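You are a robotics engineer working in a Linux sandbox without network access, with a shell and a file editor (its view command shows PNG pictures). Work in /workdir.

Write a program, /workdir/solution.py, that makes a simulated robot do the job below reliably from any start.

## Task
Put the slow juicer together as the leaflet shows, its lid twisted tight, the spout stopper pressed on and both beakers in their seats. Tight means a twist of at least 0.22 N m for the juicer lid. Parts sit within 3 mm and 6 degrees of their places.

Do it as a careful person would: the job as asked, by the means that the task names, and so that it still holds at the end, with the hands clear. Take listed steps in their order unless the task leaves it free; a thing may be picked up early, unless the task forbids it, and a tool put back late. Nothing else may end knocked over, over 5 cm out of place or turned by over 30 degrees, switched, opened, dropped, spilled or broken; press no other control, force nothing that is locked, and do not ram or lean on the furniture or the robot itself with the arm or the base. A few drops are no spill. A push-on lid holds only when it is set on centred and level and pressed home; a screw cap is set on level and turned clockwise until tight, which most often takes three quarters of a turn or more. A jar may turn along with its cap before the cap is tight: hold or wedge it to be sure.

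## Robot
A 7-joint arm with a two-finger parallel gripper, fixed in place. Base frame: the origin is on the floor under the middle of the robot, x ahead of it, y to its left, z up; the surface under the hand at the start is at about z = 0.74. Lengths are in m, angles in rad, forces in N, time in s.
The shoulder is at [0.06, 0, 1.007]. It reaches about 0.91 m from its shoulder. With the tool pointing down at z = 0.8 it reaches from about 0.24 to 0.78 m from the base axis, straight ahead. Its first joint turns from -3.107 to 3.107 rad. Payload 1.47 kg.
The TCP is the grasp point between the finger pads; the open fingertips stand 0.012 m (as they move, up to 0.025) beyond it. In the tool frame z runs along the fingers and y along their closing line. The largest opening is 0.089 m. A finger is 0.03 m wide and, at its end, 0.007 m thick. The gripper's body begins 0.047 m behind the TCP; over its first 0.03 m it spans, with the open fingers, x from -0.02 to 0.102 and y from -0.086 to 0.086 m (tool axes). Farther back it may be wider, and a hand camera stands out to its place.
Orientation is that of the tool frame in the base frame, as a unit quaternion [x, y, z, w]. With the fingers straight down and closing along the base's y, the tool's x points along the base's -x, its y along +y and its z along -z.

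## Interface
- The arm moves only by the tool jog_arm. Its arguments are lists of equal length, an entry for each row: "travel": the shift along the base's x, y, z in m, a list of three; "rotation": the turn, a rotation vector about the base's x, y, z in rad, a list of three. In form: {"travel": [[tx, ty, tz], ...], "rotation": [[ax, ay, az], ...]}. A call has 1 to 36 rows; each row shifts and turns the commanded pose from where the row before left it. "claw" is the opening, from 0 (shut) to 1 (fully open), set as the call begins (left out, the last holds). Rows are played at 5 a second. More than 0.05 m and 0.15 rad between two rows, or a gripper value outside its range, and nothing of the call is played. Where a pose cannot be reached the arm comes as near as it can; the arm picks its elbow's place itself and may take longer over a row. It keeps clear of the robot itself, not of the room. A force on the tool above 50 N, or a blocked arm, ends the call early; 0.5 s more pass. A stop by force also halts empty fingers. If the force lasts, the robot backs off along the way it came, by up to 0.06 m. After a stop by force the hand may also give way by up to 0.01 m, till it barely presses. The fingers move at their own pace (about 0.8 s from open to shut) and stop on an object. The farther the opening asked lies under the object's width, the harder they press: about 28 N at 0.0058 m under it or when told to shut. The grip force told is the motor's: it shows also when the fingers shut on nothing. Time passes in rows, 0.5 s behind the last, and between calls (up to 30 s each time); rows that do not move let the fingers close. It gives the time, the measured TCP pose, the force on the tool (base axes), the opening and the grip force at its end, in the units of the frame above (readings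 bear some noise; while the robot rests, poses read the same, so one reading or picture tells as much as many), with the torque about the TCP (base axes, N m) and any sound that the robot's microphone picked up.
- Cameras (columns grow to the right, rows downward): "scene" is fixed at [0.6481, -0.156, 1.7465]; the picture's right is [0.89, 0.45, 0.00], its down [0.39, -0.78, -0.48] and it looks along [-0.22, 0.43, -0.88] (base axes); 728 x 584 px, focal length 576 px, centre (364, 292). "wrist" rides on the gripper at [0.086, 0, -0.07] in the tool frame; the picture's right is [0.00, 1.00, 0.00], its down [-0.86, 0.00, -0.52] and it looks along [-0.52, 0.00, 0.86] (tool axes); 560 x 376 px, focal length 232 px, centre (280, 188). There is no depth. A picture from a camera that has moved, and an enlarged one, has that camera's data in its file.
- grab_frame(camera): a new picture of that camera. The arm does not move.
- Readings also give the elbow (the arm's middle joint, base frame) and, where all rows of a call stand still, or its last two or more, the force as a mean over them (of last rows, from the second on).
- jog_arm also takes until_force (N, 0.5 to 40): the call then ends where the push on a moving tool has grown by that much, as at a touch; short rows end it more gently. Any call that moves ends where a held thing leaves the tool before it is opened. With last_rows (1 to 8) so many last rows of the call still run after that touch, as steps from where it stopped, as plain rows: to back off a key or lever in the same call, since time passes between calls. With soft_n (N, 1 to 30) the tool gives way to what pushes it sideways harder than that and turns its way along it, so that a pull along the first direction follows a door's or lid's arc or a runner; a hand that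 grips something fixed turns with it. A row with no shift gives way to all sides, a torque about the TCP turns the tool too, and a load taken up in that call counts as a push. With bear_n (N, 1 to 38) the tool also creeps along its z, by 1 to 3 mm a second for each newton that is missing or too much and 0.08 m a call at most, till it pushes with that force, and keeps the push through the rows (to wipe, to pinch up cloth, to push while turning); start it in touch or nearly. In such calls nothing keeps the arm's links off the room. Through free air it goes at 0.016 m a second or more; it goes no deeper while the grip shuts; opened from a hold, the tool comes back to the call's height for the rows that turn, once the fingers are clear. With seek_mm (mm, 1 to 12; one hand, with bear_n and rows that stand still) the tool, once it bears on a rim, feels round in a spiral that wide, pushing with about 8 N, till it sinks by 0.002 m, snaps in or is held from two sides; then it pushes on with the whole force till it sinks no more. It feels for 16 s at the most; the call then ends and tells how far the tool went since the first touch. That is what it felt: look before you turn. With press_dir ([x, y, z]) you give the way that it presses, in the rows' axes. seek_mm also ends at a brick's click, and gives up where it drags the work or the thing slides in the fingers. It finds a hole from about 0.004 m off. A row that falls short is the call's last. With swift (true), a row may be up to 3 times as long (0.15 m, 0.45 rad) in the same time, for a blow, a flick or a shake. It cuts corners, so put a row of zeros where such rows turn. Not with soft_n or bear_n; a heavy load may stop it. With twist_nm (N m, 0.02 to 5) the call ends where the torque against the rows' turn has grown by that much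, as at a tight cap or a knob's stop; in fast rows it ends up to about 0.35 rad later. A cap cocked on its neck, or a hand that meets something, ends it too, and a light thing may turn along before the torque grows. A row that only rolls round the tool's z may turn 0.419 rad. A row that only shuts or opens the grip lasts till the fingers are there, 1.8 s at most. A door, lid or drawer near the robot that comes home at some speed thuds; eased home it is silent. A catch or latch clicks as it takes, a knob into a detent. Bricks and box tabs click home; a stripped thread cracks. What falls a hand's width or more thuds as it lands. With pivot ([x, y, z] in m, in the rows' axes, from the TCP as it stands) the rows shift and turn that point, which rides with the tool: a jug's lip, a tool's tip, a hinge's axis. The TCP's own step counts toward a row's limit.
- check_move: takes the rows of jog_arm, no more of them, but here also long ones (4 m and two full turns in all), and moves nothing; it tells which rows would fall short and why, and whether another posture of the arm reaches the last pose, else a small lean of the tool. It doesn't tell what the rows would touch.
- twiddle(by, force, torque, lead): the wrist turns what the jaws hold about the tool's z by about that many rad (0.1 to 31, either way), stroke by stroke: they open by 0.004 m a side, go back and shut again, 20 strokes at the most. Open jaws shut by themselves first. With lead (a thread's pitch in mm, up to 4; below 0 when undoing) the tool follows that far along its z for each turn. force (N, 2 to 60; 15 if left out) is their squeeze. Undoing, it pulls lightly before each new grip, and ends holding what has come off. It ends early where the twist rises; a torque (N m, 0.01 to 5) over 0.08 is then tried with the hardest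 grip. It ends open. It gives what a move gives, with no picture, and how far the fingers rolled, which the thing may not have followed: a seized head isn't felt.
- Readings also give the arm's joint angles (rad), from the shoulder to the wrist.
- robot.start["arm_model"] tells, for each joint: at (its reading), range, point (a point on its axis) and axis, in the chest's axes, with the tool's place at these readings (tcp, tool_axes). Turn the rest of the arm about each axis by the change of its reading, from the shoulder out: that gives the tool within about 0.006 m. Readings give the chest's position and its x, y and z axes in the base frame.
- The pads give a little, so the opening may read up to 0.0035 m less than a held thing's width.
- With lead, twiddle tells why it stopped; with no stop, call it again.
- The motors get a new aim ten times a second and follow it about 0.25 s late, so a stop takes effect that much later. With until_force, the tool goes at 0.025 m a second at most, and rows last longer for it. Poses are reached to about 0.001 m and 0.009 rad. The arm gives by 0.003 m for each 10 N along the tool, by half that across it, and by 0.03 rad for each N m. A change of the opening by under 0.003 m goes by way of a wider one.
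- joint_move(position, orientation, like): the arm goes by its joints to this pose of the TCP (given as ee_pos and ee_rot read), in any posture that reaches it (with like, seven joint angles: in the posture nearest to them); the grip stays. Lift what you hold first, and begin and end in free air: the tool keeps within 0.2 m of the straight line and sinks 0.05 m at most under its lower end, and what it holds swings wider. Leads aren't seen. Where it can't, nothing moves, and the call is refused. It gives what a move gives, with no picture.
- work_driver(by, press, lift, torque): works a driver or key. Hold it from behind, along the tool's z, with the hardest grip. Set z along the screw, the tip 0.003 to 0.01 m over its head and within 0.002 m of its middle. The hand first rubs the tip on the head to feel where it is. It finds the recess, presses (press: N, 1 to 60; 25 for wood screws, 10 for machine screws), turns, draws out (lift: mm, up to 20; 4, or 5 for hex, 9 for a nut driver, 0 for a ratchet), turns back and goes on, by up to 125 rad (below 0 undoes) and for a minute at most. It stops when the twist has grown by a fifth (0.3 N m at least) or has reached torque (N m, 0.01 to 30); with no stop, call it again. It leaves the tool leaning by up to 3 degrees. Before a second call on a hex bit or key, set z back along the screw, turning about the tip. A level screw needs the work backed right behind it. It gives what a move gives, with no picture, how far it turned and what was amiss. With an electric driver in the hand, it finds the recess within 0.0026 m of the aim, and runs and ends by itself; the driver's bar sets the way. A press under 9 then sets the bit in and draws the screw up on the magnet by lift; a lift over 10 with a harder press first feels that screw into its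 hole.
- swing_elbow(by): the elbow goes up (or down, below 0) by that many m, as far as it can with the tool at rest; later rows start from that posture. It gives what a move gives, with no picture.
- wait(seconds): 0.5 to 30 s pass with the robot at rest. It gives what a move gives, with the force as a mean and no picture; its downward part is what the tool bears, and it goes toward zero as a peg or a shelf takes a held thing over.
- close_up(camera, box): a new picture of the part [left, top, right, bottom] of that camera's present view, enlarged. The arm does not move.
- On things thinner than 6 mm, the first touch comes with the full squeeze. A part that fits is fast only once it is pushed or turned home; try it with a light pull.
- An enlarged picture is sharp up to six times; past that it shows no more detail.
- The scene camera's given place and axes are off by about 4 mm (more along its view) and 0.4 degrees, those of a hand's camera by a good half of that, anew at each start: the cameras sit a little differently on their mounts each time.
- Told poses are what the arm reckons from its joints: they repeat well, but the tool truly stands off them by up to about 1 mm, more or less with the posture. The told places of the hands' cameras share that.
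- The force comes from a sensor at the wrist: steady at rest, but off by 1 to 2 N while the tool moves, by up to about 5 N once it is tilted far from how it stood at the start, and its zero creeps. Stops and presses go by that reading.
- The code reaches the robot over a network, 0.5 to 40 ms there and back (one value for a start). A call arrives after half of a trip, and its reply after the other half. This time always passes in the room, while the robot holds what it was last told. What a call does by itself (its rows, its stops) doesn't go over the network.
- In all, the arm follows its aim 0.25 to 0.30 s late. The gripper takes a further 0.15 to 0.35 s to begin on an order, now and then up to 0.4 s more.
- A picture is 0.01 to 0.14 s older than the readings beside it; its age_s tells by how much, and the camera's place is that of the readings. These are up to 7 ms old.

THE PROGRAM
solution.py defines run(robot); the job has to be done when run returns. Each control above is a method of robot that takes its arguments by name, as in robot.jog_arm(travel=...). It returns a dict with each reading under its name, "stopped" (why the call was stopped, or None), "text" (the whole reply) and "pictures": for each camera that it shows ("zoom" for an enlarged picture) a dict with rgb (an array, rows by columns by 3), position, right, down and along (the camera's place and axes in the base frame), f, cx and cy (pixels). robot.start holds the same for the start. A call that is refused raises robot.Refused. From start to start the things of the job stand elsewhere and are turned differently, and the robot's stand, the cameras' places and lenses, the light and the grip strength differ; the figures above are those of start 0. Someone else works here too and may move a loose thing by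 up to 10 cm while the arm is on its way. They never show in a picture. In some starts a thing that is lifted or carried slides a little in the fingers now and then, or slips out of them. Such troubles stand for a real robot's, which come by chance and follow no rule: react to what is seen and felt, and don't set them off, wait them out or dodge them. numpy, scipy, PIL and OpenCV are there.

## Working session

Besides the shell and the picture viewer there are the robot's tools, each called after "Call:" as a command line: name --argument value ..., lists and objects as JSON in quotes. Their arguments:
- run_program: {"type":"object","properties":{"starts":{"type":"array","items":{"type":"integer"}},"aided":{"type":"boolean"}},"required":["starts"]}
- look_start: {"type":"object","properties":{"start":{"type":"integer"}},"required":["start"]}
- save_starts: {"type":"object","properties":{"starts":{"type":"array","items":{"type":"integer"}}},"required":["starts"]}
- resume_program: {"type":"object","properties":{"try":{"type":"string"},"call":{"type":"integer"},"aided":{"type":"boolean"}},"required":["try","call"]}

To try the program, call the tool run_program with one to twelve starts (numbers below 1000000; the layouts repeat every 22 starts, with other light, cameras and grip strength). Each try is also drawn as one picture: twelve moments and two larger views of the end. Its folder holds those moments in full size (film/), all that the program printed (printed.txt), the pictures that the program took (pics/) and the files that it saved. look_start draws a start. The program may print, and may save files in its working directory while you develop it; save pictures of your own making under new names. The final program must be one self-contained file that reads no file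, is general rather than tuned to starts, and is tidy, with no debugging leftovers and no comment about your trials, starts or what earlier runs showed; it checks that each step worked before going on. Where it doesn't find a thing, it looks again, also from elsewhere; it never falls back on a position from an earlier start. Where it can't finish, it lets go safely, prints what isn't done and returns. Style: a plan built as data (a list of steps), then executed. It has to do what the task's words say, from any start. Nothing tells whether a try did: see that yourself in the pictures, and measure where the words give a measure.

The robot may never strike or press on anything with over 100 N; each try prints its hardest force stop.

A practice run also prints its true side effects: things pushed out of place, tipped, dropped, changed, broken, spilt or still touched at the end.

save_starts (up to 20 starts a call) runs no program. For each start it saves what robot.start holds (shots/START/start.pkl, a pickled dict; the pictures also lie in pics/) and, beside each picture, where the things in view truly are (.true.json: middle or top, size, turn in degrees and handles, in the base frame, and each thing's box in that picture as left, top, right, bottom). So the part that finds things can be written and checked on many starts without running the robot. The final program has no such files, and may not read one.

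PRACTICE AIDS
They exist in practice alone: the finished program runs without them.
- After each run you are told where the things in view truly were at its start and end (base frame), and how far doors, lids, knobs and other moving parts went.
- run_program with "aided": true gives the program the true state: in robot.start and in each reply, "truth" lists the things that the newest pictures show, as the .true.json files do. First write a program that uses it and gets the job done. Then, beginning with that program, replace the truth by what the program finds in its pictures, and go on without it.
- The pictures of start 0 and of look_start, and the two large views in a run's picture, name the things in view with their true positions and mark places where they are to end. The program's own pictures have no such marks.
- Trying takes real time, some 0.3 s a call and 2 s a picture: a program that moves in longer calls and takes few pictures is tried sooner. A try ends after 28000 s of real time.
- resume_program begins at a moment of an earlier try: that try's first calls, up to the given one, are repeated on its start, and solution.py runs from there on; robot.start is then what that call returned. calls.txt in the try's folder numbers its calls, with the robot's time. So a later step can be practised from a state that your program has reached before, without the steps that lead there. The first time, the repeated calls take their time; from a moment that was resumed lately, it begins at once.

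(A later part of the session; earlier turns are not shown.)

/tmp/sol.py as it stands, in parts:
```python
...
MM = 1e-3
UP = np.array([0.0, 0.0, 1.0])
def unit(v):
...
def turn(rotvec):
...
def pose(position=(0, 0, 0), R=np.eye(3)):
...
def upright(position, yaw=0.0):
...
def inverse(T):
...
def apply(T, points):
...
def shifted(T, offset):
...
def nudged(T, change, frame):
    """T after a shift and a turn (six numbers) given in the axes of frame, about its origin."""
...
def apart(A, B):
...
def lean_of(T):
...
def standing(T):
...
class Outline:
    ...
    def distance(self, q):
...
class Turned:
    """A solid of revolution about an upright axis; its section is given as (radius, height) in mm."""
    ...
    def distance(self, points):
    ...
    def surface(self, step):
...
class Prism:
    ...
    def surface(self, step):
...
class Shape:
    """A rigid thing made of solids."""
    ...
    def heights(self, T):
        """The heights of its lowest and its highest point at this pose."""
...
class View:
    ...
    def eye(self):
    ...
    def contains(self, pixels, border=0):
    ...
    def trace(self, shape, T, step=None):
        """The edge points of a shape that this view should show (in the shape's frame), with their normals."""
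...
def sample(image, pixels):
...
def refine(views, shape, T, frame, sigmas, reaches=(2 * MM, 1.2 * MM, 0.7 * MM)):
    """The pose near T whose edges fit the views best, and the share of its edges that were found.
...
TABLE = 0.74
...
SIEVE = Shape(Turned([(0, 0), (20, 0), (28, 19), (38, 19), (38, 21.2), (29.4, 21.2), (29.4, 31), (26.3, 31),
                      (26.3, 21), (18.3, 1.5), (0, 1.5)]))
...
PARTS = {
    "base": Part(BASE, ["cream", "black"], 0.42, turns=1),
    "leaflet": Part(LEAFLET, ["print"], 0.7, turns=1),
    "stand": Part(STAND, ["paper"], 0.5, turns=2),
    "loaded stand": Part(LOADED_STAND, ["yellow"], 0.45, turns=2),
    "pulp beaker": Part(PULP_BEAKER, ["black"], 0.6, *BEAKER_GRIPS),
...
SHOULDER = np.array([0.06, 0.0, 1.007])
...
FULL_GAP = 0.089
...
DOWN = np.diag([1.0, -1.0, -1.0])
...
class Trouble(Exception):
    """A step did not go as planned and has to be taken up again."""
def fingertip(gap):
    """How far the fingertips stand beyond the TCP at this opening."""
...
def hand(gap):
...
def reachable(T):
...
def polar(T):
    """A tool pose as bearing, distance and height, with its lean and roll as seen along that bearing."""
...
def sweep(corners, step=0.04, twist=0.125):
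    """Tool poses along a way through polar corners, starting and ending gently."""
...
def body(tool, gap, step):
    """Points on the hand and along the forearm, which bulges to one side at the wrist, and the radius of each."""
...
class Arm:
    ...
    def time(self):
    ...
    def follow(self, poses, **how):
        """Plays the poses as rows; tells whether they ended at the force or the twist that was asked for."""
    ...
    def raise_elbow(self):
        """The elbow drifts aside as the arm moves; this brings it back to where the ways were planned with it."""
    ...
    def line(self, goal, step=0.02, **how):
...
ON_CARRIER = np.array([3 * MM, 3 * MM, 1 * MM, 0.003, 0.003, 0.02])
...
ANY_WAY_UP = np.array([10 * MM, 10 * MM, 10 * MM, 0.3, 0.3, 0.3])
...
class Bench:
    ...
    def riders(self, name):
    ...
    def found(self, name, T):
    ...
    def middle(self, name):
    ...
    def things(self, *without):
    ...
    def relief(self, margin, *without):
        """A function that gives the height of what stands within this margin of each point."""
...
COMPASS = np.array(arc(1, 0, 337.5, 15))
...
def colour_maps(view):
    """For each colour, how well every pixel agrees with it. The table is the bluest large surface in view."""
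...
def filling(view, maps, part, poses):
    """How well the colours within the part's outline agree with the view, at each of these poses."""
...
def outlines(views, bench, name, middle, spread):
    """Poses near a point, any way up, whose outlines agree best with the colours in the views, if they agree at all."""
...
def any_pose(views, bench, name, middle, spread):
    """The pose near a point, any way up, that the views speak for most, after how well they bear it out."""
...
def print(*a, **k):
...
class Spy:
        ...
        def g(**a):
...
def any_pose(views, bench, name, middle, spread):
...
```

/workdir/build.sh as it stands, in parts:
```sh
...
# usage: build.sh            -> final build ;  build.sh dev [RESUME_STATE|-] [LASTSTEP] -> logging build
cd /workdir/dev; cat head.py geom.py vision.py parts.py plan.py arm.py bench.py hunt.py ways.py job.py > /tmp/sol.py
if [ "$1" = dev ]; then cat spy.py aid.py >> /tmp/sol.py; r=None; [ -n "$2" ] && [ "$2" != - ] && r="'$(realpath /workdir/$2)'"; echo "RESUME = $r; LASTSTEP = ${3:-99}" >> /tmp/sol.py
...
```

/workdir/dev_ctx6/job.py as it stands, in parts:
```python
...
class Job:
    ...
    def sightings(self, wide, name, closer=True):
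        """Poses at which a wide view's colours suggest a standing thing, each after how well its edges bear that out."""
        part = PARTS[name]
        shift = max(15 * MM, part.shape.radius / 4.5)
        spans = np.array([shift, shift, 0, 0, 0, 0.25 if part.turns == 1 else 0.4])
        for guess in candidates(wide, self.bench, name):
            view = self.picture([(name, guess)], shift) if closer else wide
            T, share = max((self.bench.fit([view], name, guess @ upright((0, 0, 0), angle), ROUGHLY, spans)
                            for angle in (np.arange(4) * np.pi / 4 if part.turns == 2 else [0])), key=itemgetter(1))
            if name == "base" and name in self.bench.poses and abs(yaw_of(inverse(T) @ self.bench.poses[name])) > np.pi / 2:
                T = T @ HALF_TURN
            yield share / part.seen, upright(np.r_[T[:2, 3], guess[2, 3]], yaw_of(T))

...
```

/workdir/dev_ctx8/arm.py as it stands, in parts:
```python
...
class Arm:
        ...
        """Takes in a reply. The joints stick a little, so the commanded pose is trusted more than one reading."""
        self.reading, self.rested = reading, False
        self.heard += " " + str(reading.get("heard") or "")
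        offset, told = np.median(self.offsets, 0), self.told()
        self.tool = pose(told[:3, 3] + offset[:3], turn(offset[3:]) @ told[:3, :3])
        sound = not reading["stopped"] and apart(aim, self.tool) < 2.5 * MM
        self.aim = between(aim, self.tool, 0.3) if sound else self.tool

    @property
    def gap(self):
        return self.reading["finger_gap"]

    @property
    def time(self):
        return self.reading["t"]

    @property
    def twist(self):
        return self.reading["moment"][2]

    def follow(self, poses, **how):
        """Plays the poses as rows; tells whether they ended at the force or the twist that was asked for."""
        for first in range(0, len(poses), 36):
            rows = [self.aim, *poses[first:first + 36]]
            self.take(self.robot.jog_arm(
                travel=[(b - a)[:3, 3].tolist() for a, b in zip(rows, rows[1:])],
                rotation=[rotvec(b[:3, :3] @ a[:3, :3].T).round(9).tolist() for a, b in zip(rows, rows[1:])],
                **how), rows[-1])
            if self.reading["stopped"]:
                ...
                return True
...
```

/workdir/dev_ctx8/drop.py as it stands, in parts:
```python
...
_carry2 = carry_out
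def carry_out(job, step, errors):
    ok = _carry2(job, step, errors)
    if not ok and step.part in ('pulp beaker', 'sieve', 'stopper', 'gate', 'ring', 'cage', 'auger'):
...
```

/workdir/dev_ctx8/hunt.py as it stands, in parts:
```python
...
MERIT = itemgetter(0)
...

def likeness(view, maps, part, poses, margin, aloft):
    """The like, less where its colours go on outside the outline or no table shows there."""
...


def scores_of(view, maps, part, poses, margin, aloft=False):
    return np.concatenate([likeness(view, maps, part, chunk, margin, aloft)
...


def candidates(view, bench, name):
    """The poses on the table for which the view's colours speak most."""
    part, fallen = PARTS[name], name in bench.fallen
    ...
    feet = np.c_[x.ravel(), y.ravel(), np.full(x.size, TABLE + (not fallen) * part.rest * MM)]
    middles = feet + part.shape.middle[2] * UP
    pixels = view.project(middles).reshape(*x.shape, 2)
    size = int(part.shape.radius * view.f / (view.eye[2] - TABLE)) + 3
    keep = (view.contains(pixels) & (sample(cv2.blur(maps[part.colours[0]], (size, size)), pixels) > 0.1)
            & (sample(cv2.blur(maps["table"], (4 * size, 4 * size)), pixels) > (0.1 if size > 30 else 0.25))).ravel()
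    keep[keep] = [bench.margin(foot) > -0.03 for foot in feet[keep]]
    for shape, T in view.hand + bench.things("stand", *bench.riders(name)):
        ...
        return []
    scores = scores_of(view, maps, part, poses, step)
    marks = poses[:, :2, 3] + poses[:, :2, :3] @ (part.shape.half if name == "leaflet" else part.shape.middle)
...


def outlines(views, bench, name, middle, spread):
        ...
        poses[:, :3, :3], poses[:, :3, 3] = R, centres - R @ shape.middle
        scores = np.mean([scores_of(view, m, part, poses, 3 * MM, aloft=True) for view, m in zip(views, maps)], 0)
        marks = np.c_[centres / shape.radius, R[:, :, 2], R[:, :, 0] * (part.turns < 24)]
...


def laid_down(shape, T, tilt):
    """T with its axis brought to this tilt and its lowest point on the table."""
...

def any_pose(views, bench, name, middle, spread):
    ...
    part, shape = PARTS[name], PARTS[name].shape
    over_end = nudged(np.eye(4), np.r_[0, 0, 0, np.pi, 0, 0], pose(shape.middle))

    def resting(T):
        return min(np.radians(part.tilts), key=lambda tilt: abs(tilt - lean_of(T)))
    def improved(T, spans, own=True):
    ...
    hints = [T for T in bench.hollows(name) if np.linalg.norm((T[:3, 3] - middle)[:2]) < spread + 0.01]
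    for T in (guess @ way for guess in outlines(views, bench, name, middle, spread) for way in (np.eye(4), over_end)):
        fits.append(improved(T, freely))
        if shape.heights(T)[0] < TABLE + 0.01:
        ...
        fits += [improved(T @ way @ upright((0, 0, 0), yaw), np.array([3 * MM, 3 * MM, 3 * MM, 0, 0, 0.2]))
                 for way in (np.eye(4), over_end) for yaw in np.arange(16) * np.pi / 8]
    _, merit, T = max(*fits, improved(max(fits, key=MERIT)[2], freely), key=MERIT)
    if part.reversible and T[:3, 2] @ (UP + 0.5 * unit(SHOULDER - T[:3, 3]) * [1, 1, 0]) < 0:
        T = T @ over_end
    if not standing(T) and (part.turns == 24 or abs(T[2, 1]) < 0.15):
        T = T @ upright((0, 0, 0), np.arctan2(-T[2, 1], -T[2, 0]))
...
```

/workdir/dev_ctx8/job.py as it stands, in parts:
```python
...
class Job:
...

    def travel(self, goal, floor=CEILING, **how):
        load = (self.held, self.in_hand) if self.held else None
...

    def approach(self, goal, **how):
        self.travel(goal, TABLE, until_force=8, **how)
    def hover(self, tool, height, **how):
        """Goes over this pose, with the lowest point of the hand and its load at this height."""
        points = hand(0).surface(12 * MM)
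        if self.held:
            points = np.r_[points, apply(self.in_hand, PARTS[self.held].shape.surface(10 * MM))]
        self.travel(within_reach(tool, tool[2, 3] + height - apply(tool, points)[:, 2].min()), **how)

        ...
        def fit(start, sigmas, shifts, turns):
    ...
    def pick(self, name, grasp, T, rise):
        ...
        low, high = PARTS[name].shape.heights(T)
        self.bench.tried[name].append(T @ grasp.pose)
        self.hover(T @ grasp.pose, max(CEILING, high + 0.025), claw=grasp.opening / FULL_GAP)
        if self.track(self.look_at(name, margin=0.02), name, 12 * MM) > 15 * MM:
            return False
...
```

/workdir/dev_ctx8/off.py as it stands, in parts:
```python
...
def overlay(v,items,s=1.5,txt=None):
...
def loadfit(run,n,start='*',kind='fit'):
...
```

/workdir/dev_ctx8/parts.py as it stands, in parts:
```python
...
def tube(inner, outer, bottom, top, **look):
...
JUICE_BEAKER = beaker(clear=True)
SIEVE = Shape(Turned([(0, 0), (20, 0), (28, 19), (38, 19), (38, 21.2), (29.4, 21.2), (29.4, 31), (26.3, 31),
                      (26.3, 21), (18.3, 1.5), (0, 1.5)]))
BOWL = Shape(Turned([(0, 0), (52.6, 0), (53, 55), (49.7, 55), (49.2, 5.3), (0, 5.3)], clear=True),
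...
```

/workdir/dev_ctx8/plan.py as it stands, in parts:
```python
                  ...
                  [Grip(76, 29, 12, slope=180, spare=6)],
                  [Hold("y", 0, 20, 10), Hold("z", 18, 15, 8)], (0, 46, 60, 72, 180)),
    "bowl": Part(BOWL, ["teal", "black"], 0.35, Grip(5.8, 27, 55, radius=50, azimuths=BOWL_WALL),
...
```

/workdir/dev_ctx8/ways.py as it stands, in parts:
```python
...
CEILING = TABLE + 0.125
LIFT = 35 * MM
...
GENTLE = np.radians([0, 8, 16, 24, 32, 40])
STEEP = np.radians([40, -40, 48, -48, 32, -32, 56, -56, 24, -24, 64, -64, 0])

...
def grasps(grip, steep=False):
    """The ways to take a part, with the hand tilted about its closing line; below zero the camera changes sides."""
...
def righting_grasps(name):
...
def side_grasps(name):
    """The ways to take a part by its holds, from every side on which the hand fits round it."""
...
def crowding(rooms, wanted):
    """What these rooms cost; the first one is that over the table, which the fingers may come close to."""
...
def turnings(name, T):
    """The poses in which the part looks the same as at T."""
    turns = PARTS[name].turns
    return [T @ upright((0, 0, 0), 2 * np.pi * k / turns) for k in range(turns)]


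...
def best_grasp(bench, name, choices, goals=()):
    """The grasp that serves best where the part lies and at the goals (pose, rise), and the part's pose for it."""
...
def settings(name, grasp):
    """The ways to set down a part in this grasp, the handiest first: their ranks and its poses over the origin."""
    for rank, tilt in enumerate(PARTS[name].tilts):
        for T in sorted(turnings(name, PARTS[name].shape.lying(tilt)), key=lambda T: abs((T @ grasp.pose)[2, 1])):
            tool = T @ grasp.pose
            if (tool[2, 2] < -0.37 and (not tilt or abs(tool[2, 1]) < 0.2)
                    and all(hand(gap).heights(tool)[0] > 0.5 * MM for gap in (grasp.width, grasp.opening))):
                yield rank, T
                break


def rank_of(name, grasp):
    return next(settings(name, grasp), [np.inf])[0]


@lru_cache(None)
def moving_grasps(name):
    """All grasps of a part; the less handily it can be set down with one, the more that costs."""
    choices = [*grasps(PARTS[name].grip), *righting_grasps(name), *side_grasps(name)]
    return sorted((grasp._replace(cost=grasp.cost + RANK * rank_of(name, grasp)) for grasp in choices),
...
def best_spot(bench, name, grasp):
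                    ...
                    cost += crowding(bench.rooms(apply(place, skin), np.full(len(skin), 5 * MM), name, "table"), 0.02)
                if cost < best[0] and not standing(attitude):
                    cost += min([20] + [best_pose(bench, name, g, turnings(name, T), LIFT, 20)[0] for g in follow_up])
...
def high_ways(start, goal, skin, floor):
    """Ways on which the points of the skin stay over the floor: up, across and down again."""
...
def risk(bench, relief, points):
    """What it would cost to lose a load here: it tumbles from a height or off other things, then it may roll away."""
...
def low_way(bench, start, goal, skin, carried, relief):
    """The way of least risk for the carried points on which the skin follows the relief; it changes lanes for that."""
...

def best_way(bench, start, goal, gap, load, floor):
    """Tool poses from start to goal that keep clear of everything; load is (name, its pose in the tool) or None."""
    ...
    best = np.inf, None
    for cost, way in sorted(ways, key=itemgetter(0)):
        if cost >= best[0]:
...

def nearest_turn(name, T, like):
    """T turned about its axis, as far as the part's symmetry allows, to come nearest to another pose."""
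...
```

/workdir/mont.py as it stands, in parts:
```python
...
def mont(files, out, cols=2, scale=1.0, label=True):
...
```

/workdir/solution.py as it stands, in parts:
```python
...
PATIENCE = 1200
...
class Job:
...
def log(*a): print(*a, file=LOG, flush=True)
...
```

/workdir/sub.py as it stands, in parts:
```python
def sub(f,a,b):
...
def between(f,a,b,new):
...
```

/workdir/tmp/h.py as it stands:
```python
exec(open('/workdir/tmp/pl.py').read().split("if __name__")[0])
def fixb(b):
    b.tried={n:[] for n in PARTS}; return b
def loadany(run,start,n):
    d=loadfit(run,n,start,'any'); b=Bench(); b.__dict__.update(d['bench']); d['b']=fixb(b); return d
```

View /workdir/tmp/o.png

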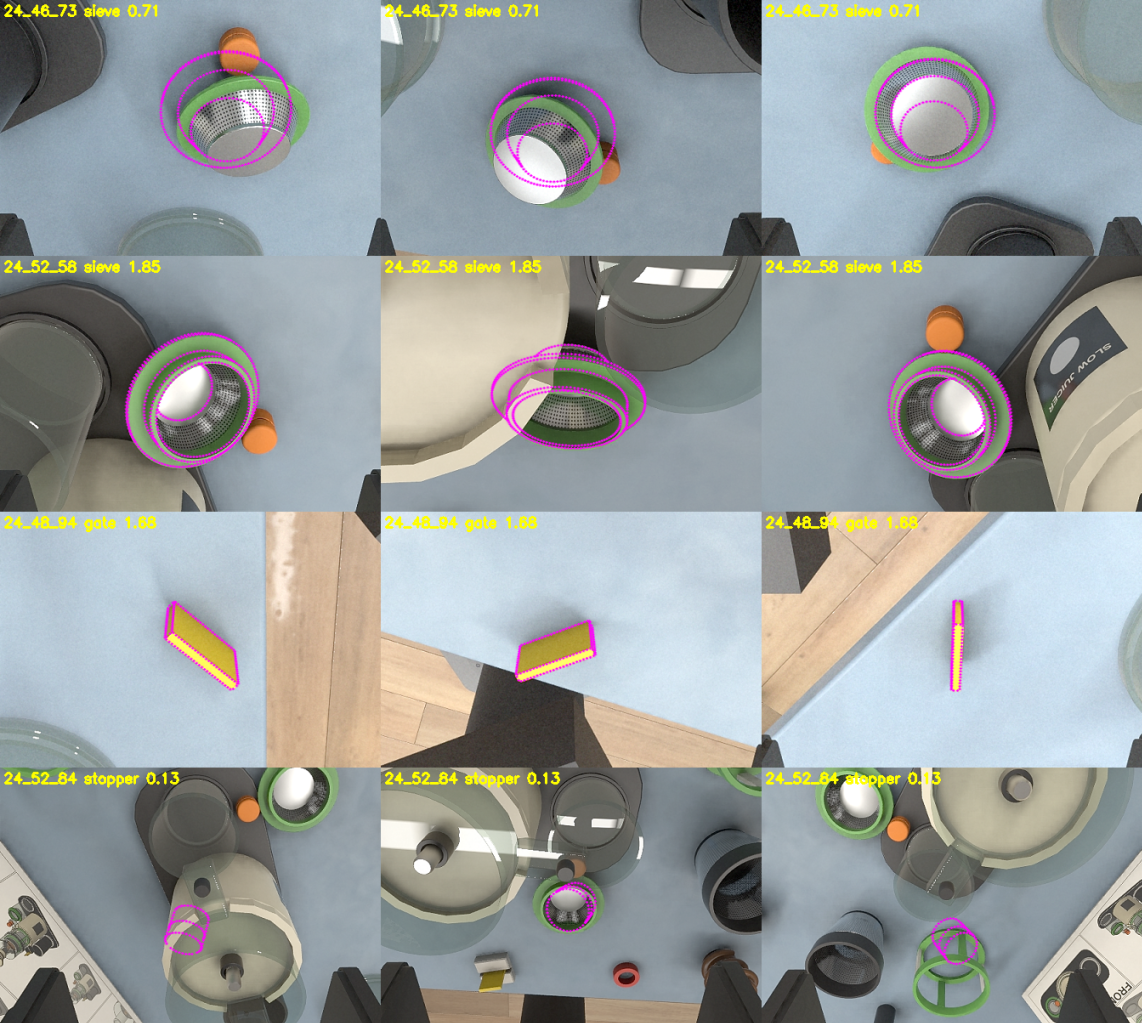

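```bash
cd /workdir; cat > tmp/ed10.py <<'E'
from sub import *
sub('parts.py','''SIEVE = Shape(Turned([(0, 0),''','''SIEVE = Shape(tube(29.8, 36, 19.6, 20.6, drawn=False),
              Turned([(0, 0),''')
sub('ways.py','24, -24, 64, -64, 0])','24, -24, 64, -64, 12, -12, 0])')
sub('ways.py','''    """The ways to set down a part in this grasp, the handiest first: their ranks and its poses over the origin."""
''','''    """The ways to set down a part in this grasp, the handiest first: their ranks and its poses over the origin.

    The last resort is to let it go as it hangs under the hand.
    """
''')
sub('ways.py','''                yield rank, T
                break


def rank_of(name, grasp):
    return next(settings(name, grasp), [np.inf])[0]
''','''                yield rank, T
                break
    shape, T = PARTS[name].shape, pose(R=DOWN) @ inverse(grasp.pose)
    lowest = min(shape.heights(T)[0], -fingertip(grasp.width) - 1 * MM)
    yield len(PARTS[name].tilts), shifted(T, -np.r_[apply(T, shape.middle)[:2], lowest])


def rank_of(name, grasp):
    return next(settings(name, grasp))[0]
''')
sub('ways.py',"choices = [*grasps(PARTS[name].grip), *righting_grasps(name), *side_grasps(name)]",
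 "grip = PARTS[name].grip\n    choices = [*grasps(grip), *grasps(grip, steep=True), *righting_grasps(name), *side_grasps(name)]")
# reversible parts: both ends count
sub('ways.py','''    turns = PARTS[name].turns
    return [T @ upright((0, 0, 0), 2 * np.pi * k / turns) for k in range(turns)]
''','''    part = PARTS[name]
    ends = [T, T @ over_end(part.shape)] if part.reversible else [T]
    return [end @ upright((0, 0, 0), 2 * np.pi * k / part.turns) for end in ends for k in range(part.turns)]
''')
sub('hunt.py','''    over_end = nudged(np.eye(4), np.r_[0, 0, 0, np.pi, 0, 0], pose(shape.middle))

''','''    ends = np.eye(4), over_end(shape)

''')
sub('hunt.py','for way in (np.eye(4), over_end)):\n        fits.append','for way in ends):\n        fits.append')
sub('hunt.py','for way in (np.eye(4), over_end) for yaw','for way in ends for yaw')
sub('hunt.py','''    if part.reversible and T[:3, 2] @ (UP + 0.5 * unit(SHOULDER - T[:3, 3]) * [1, 1, 0]) < 0:
        T = T @ over_end
''','''    if part.reversible and T[2, 2] < 0:
        T = T @ ends[1]
''')
sub('hunt.py','def laid_down(shape, T, tilt):','''def over_end(shape):
    return nudged(np.eye(4), np.r_[0, 0, 0, np.pi, 0, 0], pose(shape.middle))


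def laid_down(shape, T, tilt):''')
sub('job.py','''        self.bench.tried[name].append(T @ grasp.pose)
        self.hover(T @ grasp.pose, max''','''        self.bench.tried[name].append(T @ grasp.pose)
        self.bench.poses[name] = T
        self.hover(T @ grasp.pose, max''')
# candidates on top of things
sub('hunt.py','''    middles = feet + part.shape.middle[2] * UP
''','''    if fallen:
        feet[:, 2] = bench.relief(5 * MM, "leaflet", *bench.riders(name))(feet)
    middles = feet + part.shape.middle[2] * UP
''')
sub('hunt.py','''    keep = (view.contains(pixels) & (sample(cv2.blur(maps[part.colours[0]], (size, size)), pixels) > 0.1)
            & (sample(cv2.blur(maps["table"], (4 * size, 4 * size)), pixels) > (0.1 if size > 30 else 0.25))).ravel()
''','''    keep = (view.contains(pixels) & (sample(cv2.blur(maps[part.colours[0]], (size, size)), pixels) > 0.1)).ravel()
    if not fallen:
        keep &= sample(cv2.blur(maps["table"], (4 * size, 4 * size)), pixels).ravel() > (0.1 if size > 30 else 0.25)
''')
sub('hunt.py',"scores = scores_of(view, maps, part, poses, step)","scores = scores_of(view, maps, part, poses, step, aloft=0.45 * fallen)")
sub('hunt.py',"margin, aloft=False):","margin, aloft):")
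sub('hunt.py',"3 * MM, aloft=True)","3 * MM, aloft=1)")
sub('hunt.py','"""The poses on the table for which the view\'s colours speak most."""','"""The poses for which the view\'s colours speak most: on the table, and on other things if the part has fallen."""')
E
PYTHONPATH=. python tmp/ed10.py; ./build.sh; sed -i '/^for n,p in PARTS/,/^        print(n,sorted/d' tmp/t3.py; python tmp/t3.py 24_46_73 24_46_74 24_46_76 24_52_58 24_53_57 23_45_61; python tmp/mv.py 24_48_94 24_52_58 22_44_100 | tail -8; grep -E "^  (wide|any0(8[2-9]))|DROPPED stopper" runs/024_start52/log.txt | grep -A6 "DROPPED" | cut -c1-80
```

```text
1929 /workdir/solution.py
24_46_73 sieve 1.10 [ 1.9 -3.  -3.7] 19.8 159 40s
24_46_74 sieve 1.23 [ 1.7 -2.7 -3.8] 19.0 159 33s
24_46_76 sieve 1.38 [-0.8 -0.7  0.1] 158.8 159 28s
24_52_58 sieve 1.83 [-0.6 -1.6 -1.3] 26.2 27 30s
24_53_57 sieve 1.63 [ 0.5 -0.1  0.4] 0.1 0 28s
23_45_61 sieve 1.72 [1.  1.3 0.5] 0.0 0 39s
hopper 73 18 [48] 0.3s
pusher 105 54 [22, 29, 34, 38] 0.3s
24_48_94 gate tilt 90 cost 68.0 w 36.0 pitch 0 -> tilt 90 pitch 0 at [0.68 0.01] 0.2s 18.4s
      gate tilt 90 cost 68.0 w 36.0 pitch 0 -> tilt 90 pitch 0 at [0.68 0.05] 0.0s 18.0s
      gate tilt 90 cost 68.0 w 36.0 pitch 0 -> tilt 90 pitch 0 at [0.68 0.05] 0.0s 18.4s
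      gate tilt 90 cost 68.0 w 36.0 pitch 0 -> tilt 90 pitch 0 at [0.68 0.05] 0.0s 17.8s
24_52_58 sieve tilt 26 cost 2.9 w 58.8 pitch 29 -> tilt 0 pitch 32 at [0.63 0.18] 2.6s 0.8s
22_44_100 gate no grasp 1.7s
DROPPED stopper 8 of 13
  wide335
  any084 stopper merit 0.13 at [474. 477. 190.] tilt 23.8 7s err [ 34.3  44.5 16
  wide354
  any085 stopper nothing at [384. 267. 750.]
  wide366
  wide369
```

```bash
cd /workdir; cat > tmp/ed11.py <<'E'
from sub import *
sub('ways.py','''    shape, T = PARTS[name].shape, pose(R=DOWN) @ inverse(grasp.pose)
    lowest = min(shape.heights(T)[0], -fingertip(grasp.width) - 1 * MM)
''','''    shape, T = PARTS[name].shape, pose(R=turn([0, 0.4, 0]) @ DOWN) @ inverse(grasp.pose)
    lowest = min(shape.heights(T)[0], hand(grasp.width).heights(T @ grasp.pose)[0] - 1 * MM)
''')
sub('ways.py',"The last resort is to let it go as it hangs under the hand.","The last resort is to let it go at a slant under the hand, so that it topples into another position.")
sub('ways.py',"if cost < best[0] and not standing(attitude):","if cost < best[0] and not standing(attitude) and rank < len(PARTS[name].tilts):")
sub('hunt.py','''    _, merit, T = max(*fits, improved(max(fits, key=MERIT)[2], freely), key=MERIT)
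''','''    fits.append(improved(max(fits, key=MERIT)[2] @ ends[1], np.array([3 * MM, 3 * MM, 12 * MM, 0.06, 0.06, 0])))
    _, merit, T = max(*fits, improved(max(fits, key=MERIT)[2], freely), key=MERIT)
''')
E
PYTHONPATH=. python tmp/ed11.py; python tmp/t3.py 24_46_73 24_46_74;  python tmp/mv.py 24_48_94 | tail -4 | head -1; cat > tmp/t5.py <<'E'
exec(open('/workdir/tmp/h.py').read())
d=loadany(24,52,84); b=d['b']
for n in (335,354,366,369):
    w=loadfit(24,n,52,'wide'); v=w['views'][0]; t=time.time()
    print(n,[(T[:3,3]*1e3).round().tolist() for T in candidates(v,b,'stopper')],w['truth'].get('stopper',{}).get('centre'),round(time.time()-t,1))
d=loadany(24,53,116); b=d['b']; b.found('basket',d['T2']); g,T=best_grasp(b,'basket',moving_grasps('basket'))
tool=shifted(T@g.pose,LIFT*UP); ih=inverse(g.pose); car=apply(ih,PARTS['basket'].shape.surface(10*MM))
for h in (0,.02,.04,.06,.08,.12):
    t2=shifted(tool,h*UP); print(h,{o:round(PARTS[o].shape.distance(apply(inverse(b.poses[o])@t2,car)).min()*1e3,1) for o in ('base','bowl','juice beaker','sieve','stopper','leaflet')})
E
python tmp/t5.py
```

```text
24_46_73 sieve 1.10 [ 1.9 -3.  -3.7] 19.8 159 41s
24_46_74 sieve 1.23 [ 1.7 -2.7 -3.8] 19.0 159 42s
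24_48_94 gate tilt 90 cost 68.0 w 36.0 pitch 0 -> tilt 90 pitch 23 at [0.67 0.02] 0.2s 0.7s
335 [[438.0, 429.0, 773.0], [499.0, 220.0, 815.0]] [0.44, 0.433, 0.763] 1.2
354 [[438.0, 432.0, 773.0], [482.0, 226.0, 815.0]] [0.44, 0.433, 0.763] 1.3
366 [[438.0, 432.0, 773.0], [475.0, 201.0, 835.0], [490.0, 201.0, 813.0]] [0.44, 0.433, 0.763] 1.7
369 [[441.0, 429.0, 773.0], [482.0, 237.0, 809.0], [446.0, 427.0, 764.0]] [0.44, 0.433, 0.763] 1.1
0 {'base': np.float64(-0.4), 'bowl': np.float64(21.7), 'juice beaker': np.float64(47.2), 'sieve': np.float64(51.5), 'stopper': np.float64(80.9), 'leaflet': np.float64(83.7)}
0.02 {'base': np.float64(-0.4), 'bowl': np.float64(11.4), 'juice beaker': np.float64(46.1), 'sieve': np.float64(44.5), 'stopper': np.float64(71.4), 'leaflet': np.float64(93.8)}
0.04 {'base': np.float64(-0.4), 'bowl': np.float64(8.4), 'juice beaker': np.float64(48.5), 'sieve': np.float64(45.4), 'stopper': np.float64(66.4), 'leaflet': np.float64(103.6)}
0.06 {'base': np.float64(2.6), 'bowl': np.float64(8.2), 'juice beaker': np.float64(54.3), 'sieve': np.float64(53.3), 'stopper': np.float64(61.1), 'leaflet': np.float64(113.6)}
0.08 {'base': np.float64(11.9), 'bowl': np.float64(8.0), 'juice beaker': np.float64(62.7), 'sieve': np.float64(61.2), 'stopper': np.float64(60.7), 'leaflet': np.float64(123.5)}
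0.12 {'base': np.float64(42.4), 'bowl': np.float64(15.7), 'juice beaker': np.float64(88.9), 'sieve': np.float64(84.7), 'stopper': np.float64(69.8), 'leaflet': np.float64(143.3)}
```

```bash
cd /workdir; cat > tmp/ed12.py <<'E'
from sub import *
between('ways.py','def best_way','def nearest_turn','''def carried_by(load):
    """Points on a load, in the tool's frame; a load is a part's name and its pose in the tool, or empty."""
    return apply(load[1], PARTS[load[0]].shape.surface(10 * MM)) if load else np.zeros((0, 3))


def clearance(bench, tool, gap, load):
    (points, radii), carried = body(tool, gap, 12 * MM), apply(tool, carried_by(load))
    return bench.rooms(np.r_[points, carried], np.r_[radii, np.zeros(len(carried))], *load[:1])


def best_way(bench, start, goal, gap, load, floor):
    """Tool poses from start to goal that keep clear of everything, or None."""
    carried = carried_by(load)
    skin = np.r_[hand(gap).surface(12 * MM), carried]
    reliefs = [bench.relief(margin, load[0]) for margin in (0.015, 0.025, 0.04)] if load and floor > TABLE else []
    ways = []
    for cost, corners in [*high_ways(start, goal, skin, floor),
                          *((0, low_way(bench, start, goal, skin, carried, relief)) for relief in reliefs)]:
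        way = sweep([polar(T) for T in corners])
        if reliefs:
            cost += 25 * np.mean([risk(bench, reliefs[0], apply(tool, carried)) for tool in (start, *way)])
        ways.append((cost + 0.1 * len(way), way))
    best = np.inf, None
    for cost, way in sorted(ways, key=MERIT):
        for tool in way[:-1]:
            if cost >= best[0]:
                break
            rooms = clearance(bench, tool, gap, load)
            price = crowding(rooms, 0.028 if reliefs else 0.04) + 100 * (not reachable(tool)) + 10 * (rooms[0] < 0.03)
            cost += min(price, 200) if apart(start, tool) < 0.03 else price
        if cost < best[0]:
            best = cost, way
    return best[1]


''')
sub('ways.py','sorted(ways, key=MERIT)','sorted(ways, key=itemgetter(0))')
between('job.py','    def travel','    def approach','''    @property
    def load(self):
        return (self.held, self.in_hand) if self.held else ()

    def travel(self, goal, floor=CEILING, **how):
        """Goes to a pose by a free way. Where the hand is hemmed in, it first edges toward more room."""
        gap = max(self.arm.gap, how.get("claw", 0) * FULL_GAP)
        for _ in range(3):
            way = best_way(self.bench, self.arm.aim, goal, gap, self.load, floor)
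            if way is not None:
                if self.arm.follow(way, **how):
                    raise Trouble("something is in the way")
                return self.arm.raise_elbow()
            steps = [shifted(self.arm.aim, 0.025 * np.r_[side, 0.5]) for side in COMPASS]
            self.arm.line(max(steps, key=lambda T: clearance(self.bench, T, gap, self.load).min() - (not reachable(T))),
                          5 * MM, until_force=8)
        raise Trouble("there is no free way for the arm")

''')
sub('job.py','''        points = hand(0).surface(12 * MM)
        if self.held:
            points = np.r_[points, apply(self.in_hand, PARTS[self.held].shape.surface(10 * MM))]
''','''        points = np.r_[hand(0).surface(12 * MM), carried_by(self.load)]
''')
E
PYTHONPATH=. python tmp/ed12.py; ./build.sh; cat > tmp/t5.py <<'E'
exec(open('/workdir/tmp/h.py').read())
d=loadany(24,46,76); b=d['b']; m,Tt=any_pose(d['views'],b,'sieve',d['middle'],d['spread'])
d=loadany(24,46,73); b=d['b']; views=d['views']; m,Tw=any_pose(d['views'],b,'sieve',d['middle'],d['spread']); sh=SIEVE
ims=[]
for T in (Tt,Tw):
    T,_=b.fit(views,'sieve',T,ANY_WAY_UP,np.zeros(6),T)
    share=[refine([v],sh,T,T,ON_CARRIER/2)[1] for v in views]; L=[len(v.trace(sh,T)[0]) for v in views]
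    print(np.degrees(lean_of(T)),apply(T,sh.middle),share,L,[filling(v,colour_maps(v),PARTS['sieve'],T[None]) for v in views],sh.heights(T))
print([(np.degrees(lean_of(T)).round(),(apply(T,sh.middle)*1e3).round()) for T in outlines(views,b,'sieve',d['middle'],d['spread'])])
E
python tmp/t5.py
```

```text
1945 /workdir/solution.py
21.192925118150566 [0.29 0.4  0.76] [0.4161364436149597, 0.3380695879459381, 0.29873090982437134] [415, 406, 404] [array([0.49], dtype=float32), array([0.49], dtype=float32), array([0.77], dtype=float32)] (np.float64(0.7399980233475342), np.float64(0.7867414479355173))
19.17215546413411 [0.29 0.4  0.76] [0.41638273000717163, 0.3144197165966034, 0.2965525686740875] [412, 412, 407] [array([0.48], dtype=float32), array([0.48], dtype=float32), array([0.77], dtype=float32)] (np.float64(0.7402553802791735), np.float64(0.7857468295138627))
[(np.float64(13.0), array([289., 400., 760.])), (np.float64(166.0), array([289., 402., 769.])), (np.float64(155.0), array([285., 400., 767.])), (np.float64(32.0), array([287., 400., 764.])), (np.float64(148.0), array([285., 403., 769.]))]
```

```bash
cd /workdir; cat > tmp/t5.py <<'E'
exec(open('/workdir/tmp/h.py').read())
d=loadany(24,46,73); b=d['b']; views=d['views']; sh=SIEVE; ims=[]
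for T0 in outlines(views,b,'sieve',d['middle'],d['spread'])[:3]:
    T,_=b.fit(views,'sieve',T0,ANY_WAY_UP,np.array([5 * MM, 5 * MM, 5 * MM, 0.12, 0.12, 0]),T0@pose(sh.middle))
    share=[refine([v],sh,T,T,ON_CARRIER/2)[1] for v in views]; L=[len(v.trace(sh,T)[0]) for v in views]
    print(np.degrees(lean_of(T)).round(),(apply(T,sh.middle)*1e3).round(),np.round(share,2),L,d['truth']['sieve']['centre'])
    if len(ims)<3 and lean_of(T)>2: ims+=[overlay(v,[(sh,T)],0.8,'') for v in views]
mont(ims,'tmp/o.png',3)
E
python tmp/t5.py
```

```text
20.0 [290. 399. 756.] [0.44 0.47 0.54] [401, 408, 396] [0.288, 0.402, 0.765]
163.0 [288. 401. 766.] [0.43 0.46 0.59] [314, 310, 298] [0.288, 0.402, 0.765]
154.0 [285. 399. 766.] [0.3  0.4  0.42] [317, 302, 267] [0.288, 0.402, 0.765]
```

View /workdir/tmp/o.png

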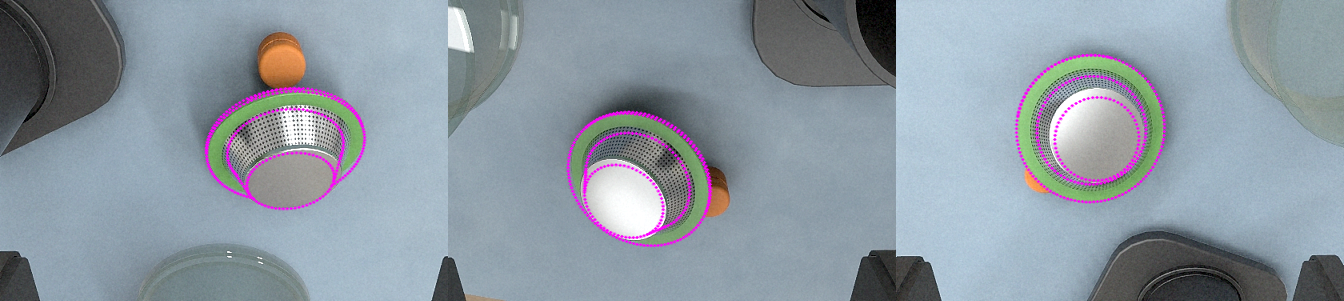

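```bash
cd /workdir; cat > tmp/t5.py <<'E'
exec(open('/workdir/tmp/h.py').read())
d=loadany(24,46,73); b=d['b']; views=d['views']+loadany(24,46,76)['views']
for v in views: v.blinds=b.things('sieve')
T0=[T for T in outlines(d['views'],b,'sieve',d['middle'],d['spread']) if lean_of(T)>2][0]
T0,_=b.fit(views,'sieve',T0,ANY_WAY_UP,np.array([5 * MM, 5 * MM, 5 * MM, 0.12, 0.12, 0]),T0@pose(SIEVE.middle))
res=[]
for r0,r1,zf in product((21,22,23,24),(29,30,31,32),(18,19)):
    sh=Shape(Turned([(0, 0), (r0, 0), (r1, zf), (38, zf), (38, 21.2), (29.4, 21.2), (29.4, 31), (26.3, 31),(26.3, 21), (r0-1.5, 1.5), (0, 1.5)]))
    T,s=refine(views,sh,T0,T0,ANY_WAY_UP); T,s=refine(views,sh,T,T,ANY_WAY_UP); res.append((round(s,3),r0,r1,zf,np.degrees(lean_of(T)).round(1),(apply(T,sh.middle)*1e3).round(1).tolist()))
for r in sorted(res)[-5:]: print(r)
E
python tmp/t5.py
```

```text
(0.574, 23, 29, 18, np.float64(158.8), [287.6, 401.1, 764.5])
(0.576, 23, 30, 18, np.float64(159.2), [288.0, 401.2, 764.2])
(0.616, 22, 31, 19, np.float64(159.5), [287.5, 401.2, 765.4])
(0.619, 23, 31, 19, np.float64(159.1), [287.4, 401.1, 765.1])
(0.626, 23, 31, 18, np.float64(158.8), [287.7, 401.2, 764.4])
```

```bash
cd /workdir; PYTHONPATH=. python - <<'E'
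from sub import *
sub('parts.py','Turned([(0, 0), (20, 0), (28, 19), (38, 19), (38, 21.2), (29.4, 21.2), (29.4, 31), (26.3, 31),\n                      (26.3, 21),','Turned([(0, 0), (22.6, 0), (31, 18.6), (38, 18.6), (38, 21.2), (29.4, 21.2), (29.4, 31), (26.3, 31),\n                      (26.3, 21),')
sub('plan.py','(0, 46, 60, 72, 180)','(0, 50, 60, 72, 180)')
sub('drop.py','''def carry_out(job, step, errors):
    ok =''','''_exam = Job.examinations
def _shortexam(self, *a):
    if self.arm.time > LAST['began'] + PATIENCE: raise Trouble('out of patience')
    return _exam(self, *a)
Job.examinations = _shortexam; PATIENCE = 550
_said = set(); _print2 = print
def print(*a, **k):
    if 'file' in k or a not in _said: _print2(*a, **k)
    else: log(*a)
    if 'file' not in k: _said.add(a)
def carry_out(job, step, errors):
    LAST['began'] = job.arm.time
    ok =''')
E
python tmp/t3.py 24_46_73 24_46_74 24_52_58;  ./build.sh dev; cat dev/drop.py >> solution.py; echo "SEED=3; SHARE=(0.4,1.0); COUNT=3; ONLY=None" >> solution.py
```

```text
24_46_73 sieve 1.77 [-0.4 -1.  -0. ] 159.1 159 36s
24_46_74 sieve 1.81 [-0.6 -0.9  0.1] 158.9 159 37s
24_52_58 sieve 1.89 [-0.6 -1.6 -0.1] 26.2 27 45s
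2039 /workdir/solution.py
```

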